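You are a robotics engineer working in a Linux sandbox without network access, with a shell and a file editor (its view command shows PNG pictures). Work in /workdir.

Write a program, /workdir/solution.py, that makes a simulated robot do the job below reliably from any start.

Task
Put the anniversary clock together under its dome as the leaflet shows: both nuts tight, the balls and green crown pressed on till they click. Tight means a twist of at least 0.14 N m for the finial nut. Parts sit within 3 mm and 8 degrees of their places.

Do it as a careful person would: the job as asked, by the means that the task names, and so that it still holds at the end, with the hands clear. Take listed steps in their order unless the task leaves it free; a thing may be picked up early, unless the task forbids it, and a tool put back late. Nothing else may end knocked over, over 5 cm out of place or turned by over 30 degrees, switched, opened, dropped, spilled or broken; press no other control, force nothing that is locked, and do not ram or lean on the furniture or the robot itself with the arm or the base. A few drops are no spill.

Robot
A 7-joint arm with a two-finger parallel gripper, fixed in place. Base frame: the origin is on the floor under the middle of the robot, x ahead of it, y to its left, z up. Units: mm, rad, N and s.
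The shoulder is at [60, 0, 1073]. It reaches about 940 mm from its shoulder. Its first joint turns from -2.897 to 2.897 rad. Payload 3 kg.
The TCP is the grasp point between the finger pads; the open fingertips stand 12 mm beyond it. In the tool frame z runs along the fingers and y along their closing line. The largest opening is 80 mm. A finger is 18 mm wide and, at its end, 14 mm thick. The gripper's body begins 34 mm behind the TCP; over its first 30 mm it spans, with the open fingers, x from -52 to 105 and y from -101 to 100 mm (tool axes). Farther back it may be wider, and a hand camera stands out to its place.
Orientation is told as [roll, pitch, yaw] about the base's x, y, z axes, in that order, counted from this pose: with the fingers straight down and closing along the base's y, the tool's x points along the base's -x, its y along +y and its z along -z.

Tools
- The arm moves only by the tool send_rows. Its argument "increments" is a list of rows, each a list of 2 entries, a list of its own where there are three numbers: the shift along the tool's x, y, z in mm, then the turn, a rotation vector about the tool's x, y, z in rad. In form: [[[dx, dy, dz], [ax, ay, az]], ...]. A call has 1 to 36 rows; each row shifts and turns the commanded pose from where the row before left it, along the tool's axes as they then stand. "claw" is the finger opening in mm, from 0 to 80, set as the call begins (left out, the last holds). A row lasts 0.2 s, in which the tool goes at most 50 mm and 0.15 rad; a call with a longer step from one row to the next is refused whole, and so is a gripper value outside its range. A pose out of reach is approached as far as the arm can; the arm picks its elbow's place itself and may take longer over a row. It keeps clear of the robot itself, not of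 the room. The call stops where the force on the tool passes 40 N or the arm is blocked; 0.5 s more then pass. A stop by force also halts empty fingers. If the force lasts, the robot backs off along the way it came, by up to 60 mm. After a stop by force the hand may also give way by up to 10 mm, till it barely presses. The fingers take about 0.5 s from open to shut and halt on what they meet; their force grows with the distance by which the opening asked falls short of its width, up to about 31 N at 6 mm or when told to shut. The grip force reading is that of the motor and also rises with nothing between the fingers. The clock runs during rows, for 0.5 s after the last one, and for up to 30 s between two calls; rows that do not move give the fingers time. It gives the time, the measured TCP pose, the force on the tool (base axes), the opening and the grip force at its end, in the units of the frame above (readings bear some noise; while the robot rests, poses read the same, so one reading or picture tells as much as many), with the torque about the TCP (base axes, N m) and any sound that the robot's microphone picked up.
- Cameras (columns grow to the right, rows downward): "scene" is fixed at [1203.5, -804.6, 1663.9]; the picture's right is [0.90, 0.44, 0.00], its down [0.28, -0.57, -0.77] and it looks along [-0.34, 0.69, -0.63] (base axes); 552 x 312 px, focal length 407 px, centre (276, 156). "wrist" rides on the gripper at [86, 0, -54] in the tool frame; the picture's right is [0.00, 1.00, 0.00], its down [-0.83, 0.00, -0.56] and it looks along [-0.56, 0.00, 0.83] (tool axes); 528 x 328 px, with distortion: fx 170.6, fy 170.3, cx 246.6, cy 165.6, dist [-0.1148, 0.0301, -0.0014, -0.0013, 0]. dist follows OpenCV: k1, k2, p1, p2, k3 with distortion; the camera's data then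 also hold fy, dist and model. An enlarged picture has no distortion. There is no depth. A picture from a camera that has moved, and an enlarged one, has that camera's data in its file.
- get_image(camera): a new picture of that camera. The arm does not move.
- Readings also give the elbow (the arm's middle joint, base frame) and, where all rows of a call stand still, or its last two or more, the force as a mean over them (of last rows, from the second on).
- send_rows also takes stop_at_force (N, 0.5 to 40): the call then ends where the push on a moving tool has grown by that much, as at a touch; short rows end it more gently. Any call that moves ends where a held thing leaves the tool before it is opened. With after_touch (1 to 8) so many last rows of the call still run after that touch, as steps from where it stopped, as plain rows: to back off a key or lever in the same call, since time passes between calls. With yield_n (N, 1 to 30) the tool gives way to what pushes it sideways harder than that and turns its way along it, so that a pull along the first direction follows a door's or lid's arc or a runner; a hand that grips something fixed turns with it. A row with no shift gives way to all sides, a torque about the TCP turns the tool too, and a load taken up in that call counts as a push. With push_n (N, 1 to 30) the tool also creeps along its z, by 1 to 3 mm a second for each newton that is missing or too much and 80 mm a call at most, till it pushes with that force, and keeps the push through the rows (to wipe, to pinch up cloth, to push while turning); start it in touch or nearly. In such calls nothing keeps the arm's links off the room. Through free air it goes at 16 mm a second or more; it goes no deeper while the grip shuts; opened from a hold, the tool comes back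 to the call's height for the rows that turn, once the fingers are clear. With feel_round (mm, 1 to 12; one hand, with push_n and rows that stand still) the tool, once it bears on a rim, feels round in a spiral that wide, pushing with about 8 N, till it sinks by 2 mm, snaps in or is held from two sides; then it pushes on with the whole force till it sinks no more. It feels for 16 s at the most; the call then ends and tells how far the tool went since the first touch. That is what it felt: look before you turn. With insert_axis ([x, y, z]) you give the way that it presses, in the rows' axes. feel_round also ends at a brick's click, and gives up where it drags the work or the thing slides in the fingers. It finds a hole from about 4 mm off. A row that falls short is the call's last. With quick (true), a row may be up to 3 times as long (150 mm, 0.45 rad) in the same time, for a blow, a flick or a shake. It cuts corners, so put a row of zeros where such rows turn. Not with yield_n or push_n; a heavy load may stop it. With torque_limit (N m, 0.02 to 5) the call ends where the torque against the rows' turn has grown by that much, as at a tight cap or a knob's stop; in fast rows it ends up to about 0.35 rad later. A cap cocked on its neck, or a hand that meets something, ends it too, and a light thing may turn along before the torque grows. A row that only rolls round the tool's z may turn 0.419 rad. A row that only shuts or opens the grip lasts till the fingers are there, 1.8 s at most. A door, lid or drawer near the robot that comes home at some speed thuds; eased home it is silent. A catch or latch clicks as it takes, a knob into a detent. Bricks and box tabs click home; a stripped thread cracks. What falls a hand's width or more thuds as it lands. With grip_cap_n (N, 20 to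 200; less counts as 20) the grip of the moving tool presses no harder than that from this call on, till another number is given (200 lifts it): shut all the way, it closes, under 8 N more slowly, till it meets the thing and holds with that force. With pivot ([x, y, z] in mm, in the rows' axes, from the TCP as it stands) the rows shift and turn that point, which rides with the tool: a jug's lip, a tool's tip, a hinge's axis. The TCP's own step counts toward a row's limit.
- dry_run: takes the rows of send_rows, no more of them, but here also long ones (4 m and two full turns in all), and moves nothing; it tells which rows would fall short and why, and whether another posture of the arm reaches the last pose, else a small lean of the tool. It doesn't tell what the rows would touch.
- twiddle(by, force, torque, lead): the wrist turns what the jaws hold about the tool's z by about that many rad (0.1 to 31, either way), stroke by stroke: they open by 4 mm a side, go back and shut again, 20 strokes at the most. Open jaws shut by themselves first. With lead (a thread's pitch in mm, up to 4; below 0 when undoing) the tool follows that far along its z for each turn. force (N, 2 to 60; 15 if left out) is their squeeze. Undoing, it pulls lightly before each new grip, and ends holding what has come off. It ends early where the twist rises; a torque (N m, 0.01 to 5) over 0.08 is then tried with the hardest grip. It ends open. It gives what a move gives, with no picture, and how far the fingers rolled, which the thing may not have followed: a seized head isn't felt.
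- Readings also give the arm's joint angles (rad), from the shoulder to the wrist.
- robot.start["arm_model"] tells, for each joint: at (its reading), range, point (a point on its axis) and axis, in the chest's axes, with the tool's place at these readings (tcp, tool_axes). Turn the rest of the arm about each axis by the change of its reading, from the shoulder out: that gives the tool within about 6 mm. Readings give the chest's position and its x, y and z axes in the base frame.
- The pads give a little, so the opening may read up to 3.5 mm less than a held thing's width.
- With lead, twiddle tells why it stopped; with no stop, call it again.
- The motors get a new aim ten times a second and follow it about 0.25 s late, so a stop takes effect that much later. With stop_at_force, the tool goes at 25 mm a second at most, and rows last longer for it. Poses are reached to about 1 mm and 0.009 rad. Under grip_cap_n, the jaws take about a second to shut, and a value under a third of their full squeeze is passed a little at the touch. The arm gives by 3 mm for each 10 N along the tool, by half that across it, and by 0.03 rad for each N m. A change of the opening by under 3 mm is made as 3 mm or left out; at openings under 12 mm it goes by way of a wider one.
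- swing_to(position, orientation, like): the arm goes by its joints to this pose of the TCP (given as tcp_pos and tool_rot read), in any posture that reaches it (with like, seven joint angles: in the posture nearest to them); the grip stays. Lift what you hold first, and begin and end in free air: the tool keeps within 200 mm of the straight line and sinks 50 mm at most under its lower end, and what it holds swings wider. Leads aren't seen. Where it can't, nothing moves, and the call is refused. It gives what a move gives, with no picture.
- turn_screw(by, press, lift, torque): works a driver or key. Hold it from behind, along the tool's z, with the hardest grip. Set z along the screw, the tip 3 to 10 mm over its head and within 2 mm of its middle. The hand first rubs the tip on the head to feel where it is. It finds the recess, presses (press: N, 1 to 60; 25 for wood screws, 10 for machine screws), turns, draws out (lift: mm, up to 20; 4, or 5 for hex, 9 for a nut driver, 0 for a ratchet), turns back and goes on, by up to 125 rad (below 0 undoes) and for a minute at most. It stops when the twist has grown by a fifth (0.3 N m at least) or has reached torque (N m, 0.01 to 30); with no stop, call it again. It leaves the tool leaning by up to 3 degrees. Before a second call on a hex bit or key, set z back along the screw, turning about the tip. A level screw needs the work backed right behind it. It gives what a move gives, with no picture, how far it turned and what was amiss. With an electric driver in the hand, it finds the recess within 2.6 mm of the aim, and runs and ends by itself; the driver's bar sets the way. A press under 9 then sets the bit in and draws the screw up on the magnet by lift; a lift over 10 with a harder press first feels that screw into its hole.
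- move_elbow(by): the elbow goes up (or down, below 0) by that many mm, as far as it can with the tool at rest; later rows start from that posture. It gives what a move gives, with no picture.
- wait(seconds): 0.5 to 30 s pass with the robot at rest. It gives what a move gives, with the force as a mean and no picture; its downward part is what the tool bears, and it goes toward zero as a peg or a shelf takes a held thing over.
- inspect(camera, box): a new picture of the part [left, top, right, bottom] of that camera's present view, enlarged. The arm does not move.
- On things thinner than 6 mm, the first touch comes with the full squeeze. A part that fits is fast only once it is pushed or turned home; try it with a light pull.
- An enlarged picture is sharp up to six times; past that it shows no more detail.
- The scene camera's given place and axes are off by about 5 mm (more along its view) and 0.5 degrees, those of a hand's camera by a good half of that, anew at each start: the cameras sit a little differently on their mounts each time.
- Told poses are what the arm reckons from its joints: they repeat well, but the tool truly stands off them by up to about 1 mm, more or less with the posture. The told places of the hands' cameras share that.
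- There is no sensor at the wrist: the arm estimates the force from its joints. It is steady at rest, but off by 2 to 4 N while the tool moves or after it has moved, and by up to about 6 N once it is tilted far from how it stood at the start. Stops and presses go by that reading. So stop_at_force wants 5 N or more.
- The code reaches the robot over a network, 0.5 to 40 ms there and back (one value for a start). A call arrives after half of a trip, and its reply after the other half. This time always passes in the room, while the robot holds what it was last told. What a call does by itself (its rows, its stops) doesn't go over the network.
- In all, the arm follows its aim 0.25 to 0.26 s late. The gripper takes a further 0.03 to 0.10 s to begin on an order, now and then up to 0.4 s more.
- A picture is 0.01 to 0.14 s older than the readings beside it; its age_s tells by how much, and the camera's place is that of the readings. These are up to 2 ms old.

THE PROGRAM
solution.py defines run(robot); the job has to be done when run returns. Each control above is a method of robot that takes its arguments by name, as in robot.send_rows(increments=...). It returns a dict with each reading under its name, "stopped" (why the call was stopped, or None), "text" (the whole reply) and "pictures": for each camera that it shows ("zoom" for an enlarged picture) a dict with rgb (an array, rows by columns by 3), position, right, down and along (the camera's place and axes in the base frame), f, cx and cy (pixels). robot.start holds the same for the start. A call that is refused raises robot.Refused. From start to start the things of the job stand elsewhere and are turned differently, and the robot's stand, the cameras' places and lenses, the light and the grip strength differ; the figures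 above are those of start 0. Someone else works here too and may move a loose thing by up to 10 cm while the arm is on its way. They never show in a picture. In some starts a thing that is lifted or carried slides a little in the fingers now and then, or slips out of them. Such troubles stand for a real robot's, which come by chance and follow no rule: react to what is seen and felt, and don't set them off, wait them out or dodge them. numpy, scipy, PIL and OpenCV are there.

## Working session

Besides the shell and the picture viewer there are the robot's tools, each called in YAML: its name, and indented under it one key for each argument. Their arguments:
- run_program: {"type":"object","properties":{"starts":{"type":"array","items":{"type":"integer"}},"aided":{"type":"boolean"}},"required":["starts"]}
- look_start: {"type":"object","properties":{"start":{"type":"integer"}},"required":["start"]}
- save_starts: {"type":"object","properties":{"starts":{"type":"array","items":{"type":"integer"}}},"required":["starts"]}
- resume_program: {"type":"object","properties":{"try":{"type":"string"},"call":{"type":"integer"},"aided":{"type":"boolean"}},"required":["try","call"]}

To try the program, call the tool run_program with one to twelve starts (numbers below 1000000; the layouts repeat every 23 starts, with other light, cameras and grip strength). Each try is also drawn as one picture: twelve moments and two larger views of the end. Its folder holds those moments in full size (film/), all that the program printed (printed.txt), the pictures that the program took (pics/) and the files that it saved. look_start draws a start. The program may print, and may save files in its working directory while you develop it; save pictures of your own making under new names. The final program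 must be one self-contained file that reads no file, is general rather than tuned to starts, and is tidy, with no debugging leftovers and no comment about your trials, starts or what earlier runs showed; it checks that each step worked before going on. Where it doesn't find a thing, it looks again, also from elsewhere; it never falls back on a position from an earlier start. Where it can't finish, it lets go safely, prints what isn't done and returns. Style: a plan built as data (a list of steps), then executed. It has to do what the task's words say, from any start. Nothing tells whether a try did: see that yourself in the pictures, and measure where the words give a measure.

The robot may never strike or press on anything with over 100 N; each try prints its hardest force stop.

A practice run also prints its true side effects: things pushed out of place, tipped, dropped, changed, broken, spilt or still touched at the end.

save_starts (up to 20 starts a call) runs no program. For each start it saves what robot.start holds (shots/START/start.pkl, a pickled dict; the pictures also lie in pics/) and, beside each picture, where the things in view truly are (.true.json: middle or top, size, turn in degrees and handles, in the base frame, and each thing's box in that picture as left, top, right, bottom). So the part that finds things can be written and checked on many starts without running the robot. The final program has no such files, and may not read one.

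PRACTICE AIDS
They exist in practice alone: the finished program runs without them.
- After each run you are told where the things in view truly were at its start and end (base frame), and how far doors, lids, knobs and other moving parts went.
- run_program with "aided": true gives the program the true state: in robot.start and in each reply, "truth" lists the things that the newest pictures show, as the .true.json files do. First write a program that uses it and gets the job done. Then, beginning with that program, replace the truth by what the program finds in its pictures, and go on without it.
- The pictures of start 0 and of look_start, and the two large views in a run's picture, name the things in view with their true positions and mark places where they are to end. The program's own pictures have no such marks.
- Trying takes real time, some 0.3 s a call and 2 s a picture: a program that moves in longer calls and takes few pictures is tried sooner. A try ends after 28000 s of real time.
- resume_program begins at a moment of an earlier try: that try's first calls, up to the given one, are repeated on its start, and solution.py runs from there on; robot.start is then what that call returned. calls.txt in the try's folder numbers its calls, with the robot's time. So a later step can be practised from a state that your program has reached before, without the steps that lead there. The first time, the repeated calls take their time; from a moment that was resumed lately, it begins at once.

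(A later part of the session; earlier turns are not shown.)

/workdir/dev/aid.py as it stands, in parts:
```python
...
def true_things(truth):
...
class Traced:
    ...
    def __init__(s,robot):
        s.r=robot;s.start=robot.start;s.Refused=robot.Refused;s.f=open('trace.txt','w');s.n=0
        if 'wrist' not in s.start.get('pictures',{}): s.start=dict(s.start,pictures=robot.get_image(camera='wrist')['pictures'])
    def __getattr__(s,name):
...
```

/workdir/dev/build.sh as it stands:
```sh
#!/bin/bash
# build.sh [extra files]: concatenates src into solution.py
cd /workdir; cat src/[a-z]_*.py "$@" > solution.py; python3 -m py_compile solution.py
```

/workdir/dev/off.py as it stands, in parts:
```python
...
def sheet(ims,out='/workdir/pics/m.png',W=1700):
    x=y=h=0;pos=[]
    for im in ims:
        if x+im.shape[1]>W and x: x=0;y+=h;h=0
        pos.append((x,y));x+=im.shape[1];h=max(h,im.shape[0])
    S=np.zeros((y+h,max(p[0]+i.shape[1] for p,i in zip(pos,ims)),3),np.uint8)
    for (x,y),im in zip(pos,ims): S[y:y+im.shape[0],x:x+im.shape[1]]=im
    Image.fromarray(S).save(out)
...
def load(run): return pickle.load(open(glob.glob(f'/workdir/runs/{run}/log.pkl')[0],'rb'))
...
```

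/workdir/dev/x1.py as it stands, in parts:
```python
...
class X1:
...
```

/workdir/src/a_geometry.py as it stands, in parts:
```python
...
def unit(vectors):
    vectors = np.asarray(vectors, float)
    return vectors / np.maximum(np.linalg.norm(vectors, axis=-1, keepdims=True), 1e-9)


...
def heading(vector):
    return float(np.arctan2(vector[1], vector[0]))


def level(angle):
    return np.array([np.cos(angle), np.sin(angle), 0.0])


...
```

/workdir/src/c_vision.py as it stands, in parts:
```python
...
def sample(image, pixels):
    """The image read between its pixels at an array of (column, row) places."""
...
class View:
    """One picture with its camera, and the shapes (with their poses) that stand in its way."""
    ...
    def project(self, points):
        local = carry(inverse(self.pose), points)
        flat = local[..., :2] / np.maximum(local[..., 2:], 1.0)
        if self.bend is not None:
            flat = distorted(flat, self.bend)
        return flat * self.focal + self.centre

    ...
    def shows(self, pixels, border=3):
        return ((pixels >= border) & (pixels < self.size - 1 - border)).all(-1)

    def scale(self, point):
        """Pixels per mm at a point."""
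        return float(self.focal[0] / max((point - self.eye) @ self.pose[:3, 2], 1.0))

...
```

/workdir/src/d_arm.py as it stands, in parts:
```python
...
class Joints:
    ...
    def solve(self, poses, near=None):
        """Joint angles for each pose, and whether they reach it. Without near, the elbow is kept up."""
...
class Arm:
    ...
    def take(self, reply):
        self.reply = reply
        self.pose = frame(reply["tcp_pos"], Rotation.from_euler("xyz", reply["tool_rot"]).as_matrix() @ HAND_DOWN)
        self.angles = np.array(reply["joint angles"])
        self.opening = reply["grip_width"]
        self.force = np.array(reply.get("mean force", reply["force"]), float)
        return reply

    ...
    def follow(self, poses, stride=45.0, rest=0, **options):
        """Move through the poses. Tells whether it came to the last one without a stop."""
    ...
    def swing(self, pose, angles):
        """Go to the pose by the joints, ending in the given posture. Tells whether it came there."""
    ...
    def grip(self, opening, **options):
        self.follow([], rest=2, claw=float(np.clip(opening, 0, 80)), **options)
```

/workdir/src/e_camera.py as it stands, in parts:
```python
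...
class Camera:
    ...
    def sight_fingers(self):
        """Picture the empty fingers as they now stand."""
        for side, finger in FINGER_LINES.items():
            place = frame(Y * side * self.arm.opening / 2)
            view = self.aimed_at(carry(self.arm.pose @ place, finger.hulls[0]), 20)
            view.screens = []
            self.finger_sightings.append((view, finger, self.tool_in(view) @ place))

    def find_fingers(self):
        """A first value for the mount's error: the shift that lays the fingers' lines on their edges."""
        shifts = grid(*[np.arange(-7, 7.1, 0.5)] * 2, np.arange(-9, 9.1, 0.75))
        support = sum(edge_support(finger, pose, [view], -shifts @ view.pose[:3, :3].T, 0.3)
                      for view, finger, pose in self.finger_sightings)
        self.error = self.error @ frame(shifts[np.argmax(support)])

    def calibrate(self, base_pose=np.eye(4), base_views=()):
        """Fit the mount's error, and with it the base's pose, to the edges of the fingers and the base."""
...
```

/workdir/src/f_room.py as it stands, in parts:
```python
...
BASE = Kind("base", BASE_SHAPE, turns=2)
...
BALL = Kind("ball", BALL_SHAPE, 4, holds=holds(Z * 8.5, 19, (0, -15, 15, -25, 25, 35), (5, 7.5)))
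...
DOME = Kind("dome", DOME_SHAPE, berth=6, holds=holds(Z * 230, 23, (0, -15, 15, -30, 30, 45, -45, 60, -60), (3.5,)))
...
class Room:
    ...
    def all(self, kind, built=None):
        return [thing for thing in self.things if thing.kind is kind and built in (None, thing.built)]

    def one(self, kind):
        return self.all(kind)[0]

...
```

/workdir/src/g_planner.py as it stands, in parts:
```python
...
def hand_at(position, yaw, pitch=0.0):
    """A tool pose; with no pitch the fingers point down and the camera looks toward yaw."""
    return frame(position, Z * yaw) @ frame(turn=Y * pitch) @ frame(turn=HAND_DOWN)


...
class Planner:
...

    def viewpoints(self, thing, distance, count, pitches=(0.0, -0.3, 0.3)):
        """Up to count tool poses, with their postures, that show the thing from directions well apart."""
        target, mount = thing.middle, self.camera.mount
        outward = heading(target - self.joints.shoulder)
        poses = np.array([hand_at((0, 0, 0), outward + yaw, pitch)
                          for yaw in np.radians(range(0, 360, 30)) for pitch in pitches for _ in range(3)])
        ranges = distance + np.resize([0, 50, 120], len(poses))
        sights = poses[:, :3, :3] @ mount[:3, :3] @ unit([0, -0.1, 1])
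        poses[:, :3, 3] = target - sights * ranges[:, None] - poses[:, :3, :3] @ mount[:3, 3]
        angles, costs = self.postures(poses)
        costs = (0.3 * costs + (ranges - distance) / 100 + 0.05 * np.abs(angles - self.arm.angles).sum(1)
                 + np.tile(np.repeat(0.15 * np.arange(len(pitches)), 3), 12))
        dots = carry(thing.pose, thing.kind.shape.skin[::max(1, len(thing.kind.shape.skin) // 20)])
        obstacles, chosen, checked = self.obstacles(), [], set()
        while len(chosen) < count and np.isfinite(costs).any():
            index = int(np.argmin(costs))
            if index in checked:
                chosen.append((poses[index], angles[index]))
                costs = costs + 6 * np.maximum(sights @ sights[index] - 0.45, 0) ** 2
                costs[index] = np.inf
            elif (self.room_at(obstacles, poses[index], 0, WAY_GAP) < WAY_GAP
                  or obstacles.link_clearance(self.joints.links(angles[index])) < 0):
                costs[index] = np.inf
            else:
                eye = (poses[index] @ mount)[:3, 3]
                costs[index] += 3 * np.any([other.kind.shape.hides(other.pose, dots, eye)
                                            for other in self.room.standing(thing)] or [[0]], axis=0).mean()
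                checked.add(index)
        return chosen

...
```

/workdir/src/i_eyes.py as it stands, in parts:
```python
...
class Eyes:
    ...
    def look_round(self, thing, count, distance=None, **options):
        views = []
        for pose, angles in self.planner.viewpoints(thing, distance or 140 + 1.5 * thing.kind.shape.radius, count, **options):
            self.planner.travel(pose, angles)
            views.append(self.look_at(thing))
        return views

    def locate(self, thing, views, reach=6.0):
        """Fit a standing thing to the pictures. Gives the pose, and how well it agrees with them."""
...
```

View /workdir/pics/m.png

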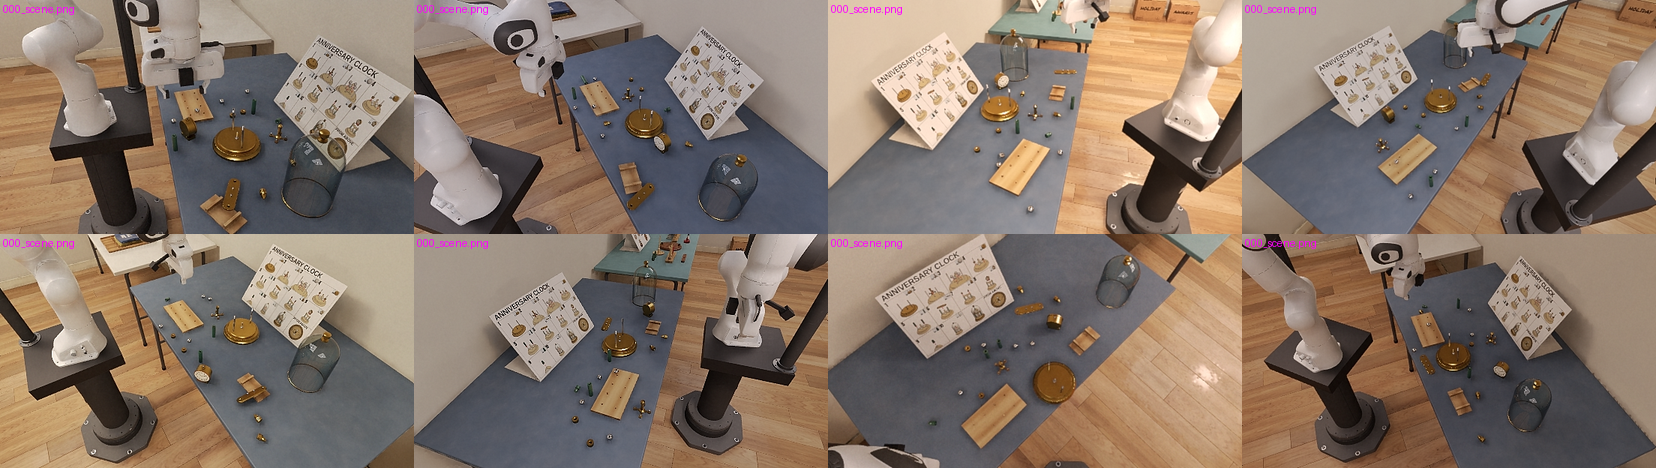

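```bash
cd /workdir && python3 - <<'EOF'
s=open('src/g_planner.py').read()
s=s.replace('''    def viewpoints(self, thing, distance, count, pitches=(0.0, -0.3, 0.3)):
        """Up to count tool poses, with their postures, that show the thing from directions well apart."""''','''    def viewpoints(self, thing, distance, count, pitches=(0.0, -0.3, 0.3), row=-0.1):
        """Up to count tool poses, with their postures, that show the thing from directions well apart.
        row tells how far down the picture it is to appear, in focal lengths."""''')
s=s.replace("unit([0, -0.1, 1])","unit([0, row, 1])")
open('src/g_planner.py','w').write(s)
EOF
cat > dev/c2.py <<'EOF'

def run(robot):
    x=X1(robot);arm,cam,room,pl,eyes=x.arm,x.cam,x.room,x.pl,x.eyes;log=[]
    truth={(t['name'],tuple(t['centre'])):t for t in robot.start['truth']}
    class Rec:
        Refused=robot.Refused
        def get_image(s,**k): return s.keep(x.robot.get_image(**k))
        def inspect(s,**k): return s.keep(x.robot.inspect(**k))
        def keep(s,r):
            p=list(r['pictures'].values())[0];log.append(dict(p,T=arm.pose.copy(),tag=s.tag,g=arm.opening,q=arm.angles,truth=r.get('truth',[])))
            if s.tag in('wide','tile'):
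                for t in r.get('truth',[]): truth[(t['name'],tuple(t['centre']))]=t
            return r
    rec=cam.robot=Rec()
    v=View(robot.start['pictures']['scene'])
    az=np.radians(np.arange(-170,171,2));r=np.arange(350,901,25)
    P=np.stack([60+np.cos(az)[:,None]*r,np.sin(az)[:,None]*r,np.full((len(az),len(r)),740)],-1)
    px=v.project(P);t=sample(v.tones,px)[...,1];ok=v.shows(px)
    k=((t<np.percentile(v.tones[...,1],8)+0.13)&ok).mean(1)>0.25
    lo,hi=az[k].min()+0.2,az[k].max()-0.2
    A=np.linspace(lo,hi,int(np.ceil((hi-lo)/0.45))+1)
    here=heading(arm.pose[:3,3]-(60,0,0))
    if abs(here-A[-1])<abs(here-A[0]): A=A[::-1]
    up=arm.pose.copy();up[2,3]=1130;arm.follow([up])
    try:
      for i,a in enumerate(A):
        g=hand_at(level(a)*585+(60,0,1130),a,0.3);assert arm.swing(g,arm.joints.solve(g)[0][0])
        rec.tag='wide';cam.take();rec.tag='tile'
        for u in (47,247):
            for w in (0,120): cam.take([u,w,u+200,w+124])
        if i==1:
            rec.tag='finger';cam.sight_fingers();arm.grip(24);cam.sight_fingers();arm.grip(80)
      cam.find_fingers();cam.calibrate()
      room.things=true_things(truth.values())
      b=room.one(BASE);rec.tag='base';V=eyes.look_round(b,3,260)
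      b.pose,sup=eyes.locate(b,V);b.pose=cam.calibrate(b.pose,V)
      for i,b in enumerate(room.all(BALL)):
        if b.tilt>0.1 or i%2==0:
            rec.tag=f'low{i}';eyes.look_round(b,4,240,pitches=(-0.12,-0.35),row=0.45)
            rec.tag=f'top{i}';eyes.look_round(b,1)
    except Exception as e: print('ERR',repr(e))
    pickle.dump(dict(log=log,truth=list(truth.values()),start={k:v for k,v in robot.start.items()},error=cam.error,base=room.one(BASE).pose if room.things else None),open('log.pkl','wb'))
    print(np.degrees(A).round(),len(truth),len(log))
EOF
dev/build.sh dev/aid.py dev/x1.py dev/c2.py
```

```text
(no output)
```

run_program:
  starts: [48,53,61]
  aided: true

```text
start 48: the program ran to its end; ended at 64 s after 74 calls; force stops 0; side effects: none; picture: runs/027_start48/film.png
truly, at the start (base frame, mm): clock base middle [642.0, 225.0, 801.0], turned -50.0 degrees; pendulum middle [540.0, 51.0, 769.0], turned 175.0 degrees; pillar foot middle [406.0, 385.0, 746.0], turned -61.0 degrees; clock pillar middle [467.0, 414.0, 771.0], turned -79.0 degrees; pillar foot middle [587.0, 421.0, 746.0], turned 67.0 degrees; clock pillar middle [346.0, 235.0, 782.0], turned -72.0 degrees; clock platform middle [424.0, 134.0, 747.0], turned 96.0 degrees; clock movement middle [752.0, 313.0, 781.0], turned -49.0 degrees; glass dome middle [859.0, 107.0, 860.0], turned -106.0 degrees; pendulum ball middle [569.0, 475.0, 749.0], turned -126.0 degrees; pendulum ball middle [449.0, 541.0, 749.0], turned 79.0 degrees; pendulum ball middle [377.0, 522.0, 749.0], turned -117.0 degrees; finial nut middle [758.0, -80.0, 749.0], turned -110.0 degrees; finial nut middle [764.0, 15.0, 749.0], turned 43.0 degrees; clock crown middle [545.0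, 370.0, 748.0], turned 91.0 degrees; clock parts board middle [341.0, 291.0, 749.0], turned -40.0 degrees
truly, at the end (base frame, mm): clock base middle [642.0, 225.0, 801.0], turned -50.0 degrees; pendulum middle [540.0, 51.0, 769.0], turned 175.0 degrees; pillar foot middle [406.0, 385.0, 746.0], turned -61.0 degrees; clock pillar middle [467.0, 414.0, 771.0], turned -79.0 degrees; pillar foot middle [587.0, 421.0, 746.0], turned 67.0 degrees; clock pillar middle [346.0, 235.0, 782.0], turned -72.0 degrees; clock platform middle [424.0, 134.0, 747.0], turned 96.0 degrees; clock movement middle [752.0, 313.0, 781.0], turned -49.0 degrees; glass dome middle [859.0, 107.0, 860.0], turned -106.0 degrees; pendulum ball middle [569.0, 475.0, 749.0], turned -126.0 degrees; pendulum ball middle [449.0, 541.0, 749.0], turned 79.0 degrees; pendulum ball middle [186.0, 367.0, 750.0], turned 106.0 degrees; finial nut middle [758.0, -80.0, 749.0], turned -110.0 degrees; finial nut middle [764.0, 15.0, 749.0], turned 43.0 degrees; clock crown middle [545.0, 370.0, 748.0], turned 91.0 degrees; clock parts board middle [341.0, 291.0, 749.0], turned -40.0 degrees
ERR Trouble('there is no clear way for the arm')
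[ 1. 24. 46. 69.] 19 40

start 53: the program ran to its end; ended at 58 s after 61 calls; force stops 0; side effects: none; picture: runs/027_start53/film.png
truly, at the start (base frame, mm): clock base middle [491.0, 623.0, 801.0], turned -138.0 degrees; pendulum middle [377.0, 516.0, 769.0], turned -127.0 degrees; pillar foot middle [315.0, 798.0, 746.0], turned 104.0 degrees; clock pillar middle [324.0, 628.0, 771.0], turned 18.0 degrees; pillar foot middle [367.0, 689.0, 746.0], turned 120.0 degrees; clock pillar middle [338.0, 354.0, 771.0], turned 65.0 degrees; clock platform middle [609.0, 190.0, 747.0], turned -120.0 degrees; clock movement middle [651.0, 537.0, 781.0], turned -83.0 degrees; glass dome middle [724.0, 426.0, 860.0], turned -130.0 degrees; pendulum ball middle [241.0, 736.0, 749.0], turned 143.0 degrees; pendulum ball middle [146.0, 553.0, 749.0], turned 147.0 degrees; pendulum ball middle [207.0, 763.0, 749.0], turned -119.0 degrees; pendulum ball middle [8.0, 756.0, 749.0], turned 41.0 degrees; finial nut middle [542.0, 484.0, 749.0], turned -36.0 degrees; finial nut middle [326.0, 439.0, 749.0], turned -151.0 degrees; clock crown middle [245.0, 534.0, 748.0], turned -80.0 degrees
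truly, at the end (base frame, mm): clock base middle [491.0, 623.0, 801.0], turned -138.0 degrees; pendulum middle [377.0, 516.0, 769.0], turned -127.0 degrees; pillar foot middle [315.0, 798.0, 746.0], turned 104.0 degrees; clock pillar middle [324.0, 628.0, 771.0], turned 18.0 degrees; pillar foot middle [367.0, 689.0, 746.0], turned 120.0 degrees; clock pillar middle [338.0, 354.0, 771.0], turned 65.0 degrees; clock platform middle [609.0, 190.0, 747.0], turned -120.0 degrees; glass dome middle [724.0, 426.0, 860.0], turned -130.0 degrees; pendulum ball middle [241.0, 736.0, 749.0], turned 143.0 degrees; pendulum ball middle [146.0, 553.0, 749.0], turned 147.0 degrees; pendulum ball middle [207.0, 763.0, 749.0], turned -119.0 degrees; pendulum ball middle [8.0, 756.0, 749.0], turned 41.0 degrees; finial nut middle [326.0, 439.0, 749.0], turned -151.0 degrees; clock crown middle [245.0, 534.0, 748.0], turned -80.0 degrees; clock parts board middle [171.0, 697.0, 749.0], turned -59.0 degrees; clock leaflet middle [613.0, 842.0, 873.0], turned -49.0 degrees
[13. 38. 64. 89.] 16 37

start 61: the program ran to its end; ended at 75 s after 83 calls; force stops 0; side effects: none; picture: runs/027_start61/film.png
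truly, at the start (base frame, mm): clock base middle [540.0, 250.0, 801.0], turned -90.0 degrees; pendulum middle [353.0, 568.0, 769.0], turned -179.0 degrees; pillar foot middle [558.0, 675.0, 746.0], turned -18.0 degrees; clock pillar middle [552.0, 557.0, 771.0], turned -96.0 degrees; pillar foot middle [476.0, 736.0, 746.0], turned 92.0 degrees; clock pillar middle [549.0, 360.0, 771.0], turned -97.0 degrees; clock platform middle [659.0, 101.0, 747.0], turned -85.0 degrees; clock movement middle [474.0, -53.0, 781.0], turned -27.0 degrees; glass dome middle [534.0, -198.0, 860.0], turned -46.0 degrees; pendulum ball middle [424.0, 701.0, 749.0], turned -138.0 degrees; pendulum ball middle [552.0, 471.0, 749.0], turned -107.0 degrees; pendulum ball middle [565.0, 602.0, 749.0], turned 146.0 degrees; pendulum ball middle [495.0, 430.0, 760.0], turned 33.0 degrees; finial nut middle [392.0, 226.0, 749.0], turned -36.0 degrees; finial nut middle [354.0, 128.0, 749.0], turned 8.0 degrees; clock crown middle [611.0, 556.0, 748.0], turned 86.0 degrees
truly, at the end (base frame, mm): clock base middle [540.0, 250.0, 801.0], turned -90.0 degrees; pendulum middle [353.0, 568.0, 769.0], turned -179.0 degrees; pillar foot middle [558.0, 675.0, 746.0], turned -18.0 degrees; clock pillar middle [552.0, 557.0, 771.0], turned -96.0 degrees; pillar foot middle [476.0, 736.0, 746.0], turned 92.0 degrees; clock pillar middle [549.0, 360.0, 771.0], turned -97.0 degrees; clock platform middle [659.0, 101.0, 747.0], turned -85.0 degrees; glass dome middle [580.0, -156.0, 860.0], turned -46.0 degrees; pendulum ball middle [424.0, 701.0, 749.0], turned -138.0 degrees; pendulum ball middle [552.0, 471.0, 749.0], turned -107.0 degrees; pendulum ball middle [565.0, 602.0, 749.0], turned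 146.0 degrees; pendulum ball middle [495.0, 430.0, 760.0], turned 33.0 degrees; finial nut middle [392.0, 226.0, 749.0], turned -36.0 degrees; finial nut middle [354.0, 128.0, 749.0], turned 8.0 degrees; clock crown middle [611.0, 556.0, 748.0], turned 86.0 degrees; clock parts board middle [464.0, 517.0, 749.0], turned -92.0 degrees
[ 57.  34.  11. -13. -36. -59.] 16 47
```

```bash
cd /workdir && cat > dev/m16.py <<'EOF'
exec(open('/workdir/dev/off.py').read())
D=load('027_start61')
last=None
for d in D['log']:
    t=[k['centre'] for k in d['truth'] if 'dome' in k['name']]
    if d['tag'] in('wide','base') or t!=last: print(d['tag'],d['T'][:3,3],t)
    last=t
    if d['tag'].startswith('low'): break
print(D['start']['tcp_pos'])
ims=[]
for run in ('027_start48','027_start53','027_start61'):
    D=load(run)
    for d in D['log']:
        if d['tag'][:3] in('low','top'):
            v=View(d,D['error']);bs=[k for k in d['truth'] if 'ball' in k['name']]
            if not bs: continue
            b=min(bs,key=lambda k:np.linalg.norm(v.project(np.array(k['centre'],float))-v.size/2))
            c=v.project(np.array(b['centre'],float));r=14*v.scale(np.array(b['centre']))
            g=np.linspace(r,-r,140);im=sample(v.rgb,np.stack(np.meshgrid(c[0]+g,c[1]+g),-1)).copy()
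            e=v.eye-b['centre'];cv2.putText(im,f"{d['tag']} t{b['tilt']} e{np.degrees(np.arcsin(unit(e)[2])):.0f} a{np.degrees(heading(e)):.0f}",(1,10),0,.35,(255,255,0));ims.append(im)
sheet(ims,W=1400);print(len(ims))
EOF
python3 dev/m16.py
```

```text
wide [ 382.3  488.3 1129.9] [[534.0, -198.0, 860.0]]
wide [ 547.8  322.1 1130. ] [[534.0, -198.0, 860.0]]
wide [ 634.6  108.  1130.3] [[534.0, -198.0, 860.0]]
wide [ 631.2 -126.7 1130.1] [[534.0, -198.0, 860.0]]
wide [ 535.3 -339.6 1130. ] [[534.0, -198.0, 860.0]]
wide [ 366.1 -498.7 1130.6] [[534.0, -198.0, 860.0]]
base [505.7 232.3 975.2] [[580.0, -156.0, 860.0]]
base [574.3 268.  975.4] [[580.0, -156.0, 860.0]]
base [580.4 171.5 956.3] [[580.0, -156.0, 860.0]]
[251.9, 468.8, 989.9]
33
```

View /workdir/pics/m.png

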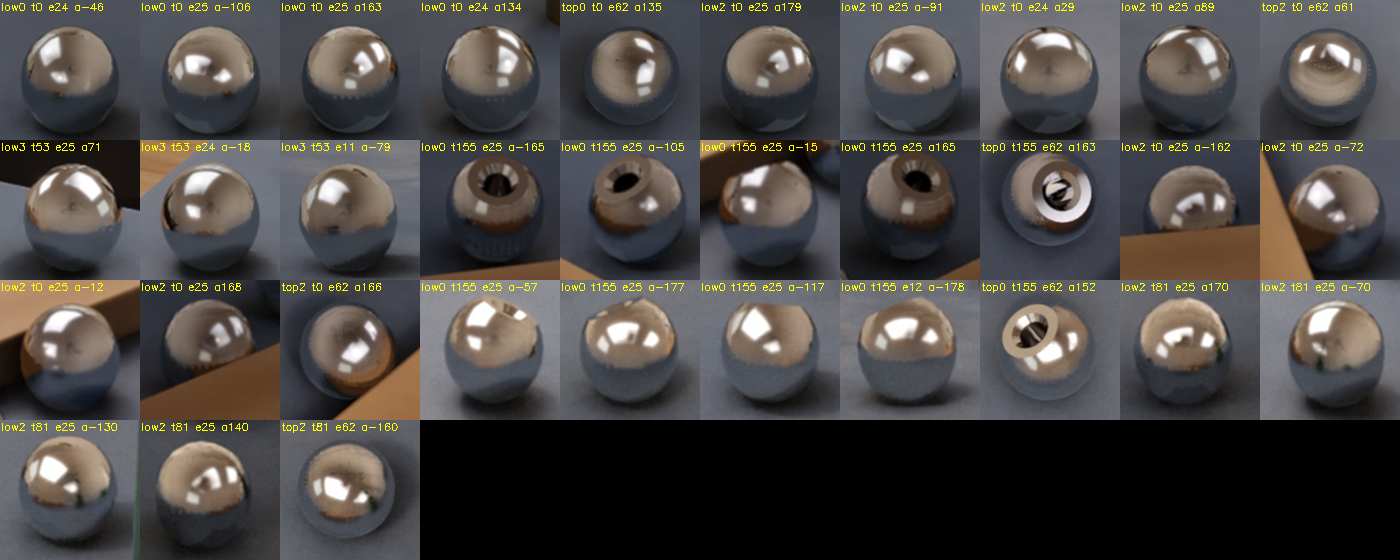

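```bash
cd /workdir
sed -i 's/if b.tilt>0.1 or i%2==0:/if False:/' dev/c2.py; dev/build.sh dev/aid.py dev/x1.py dev/c2.py
```

```text
(no output)
```

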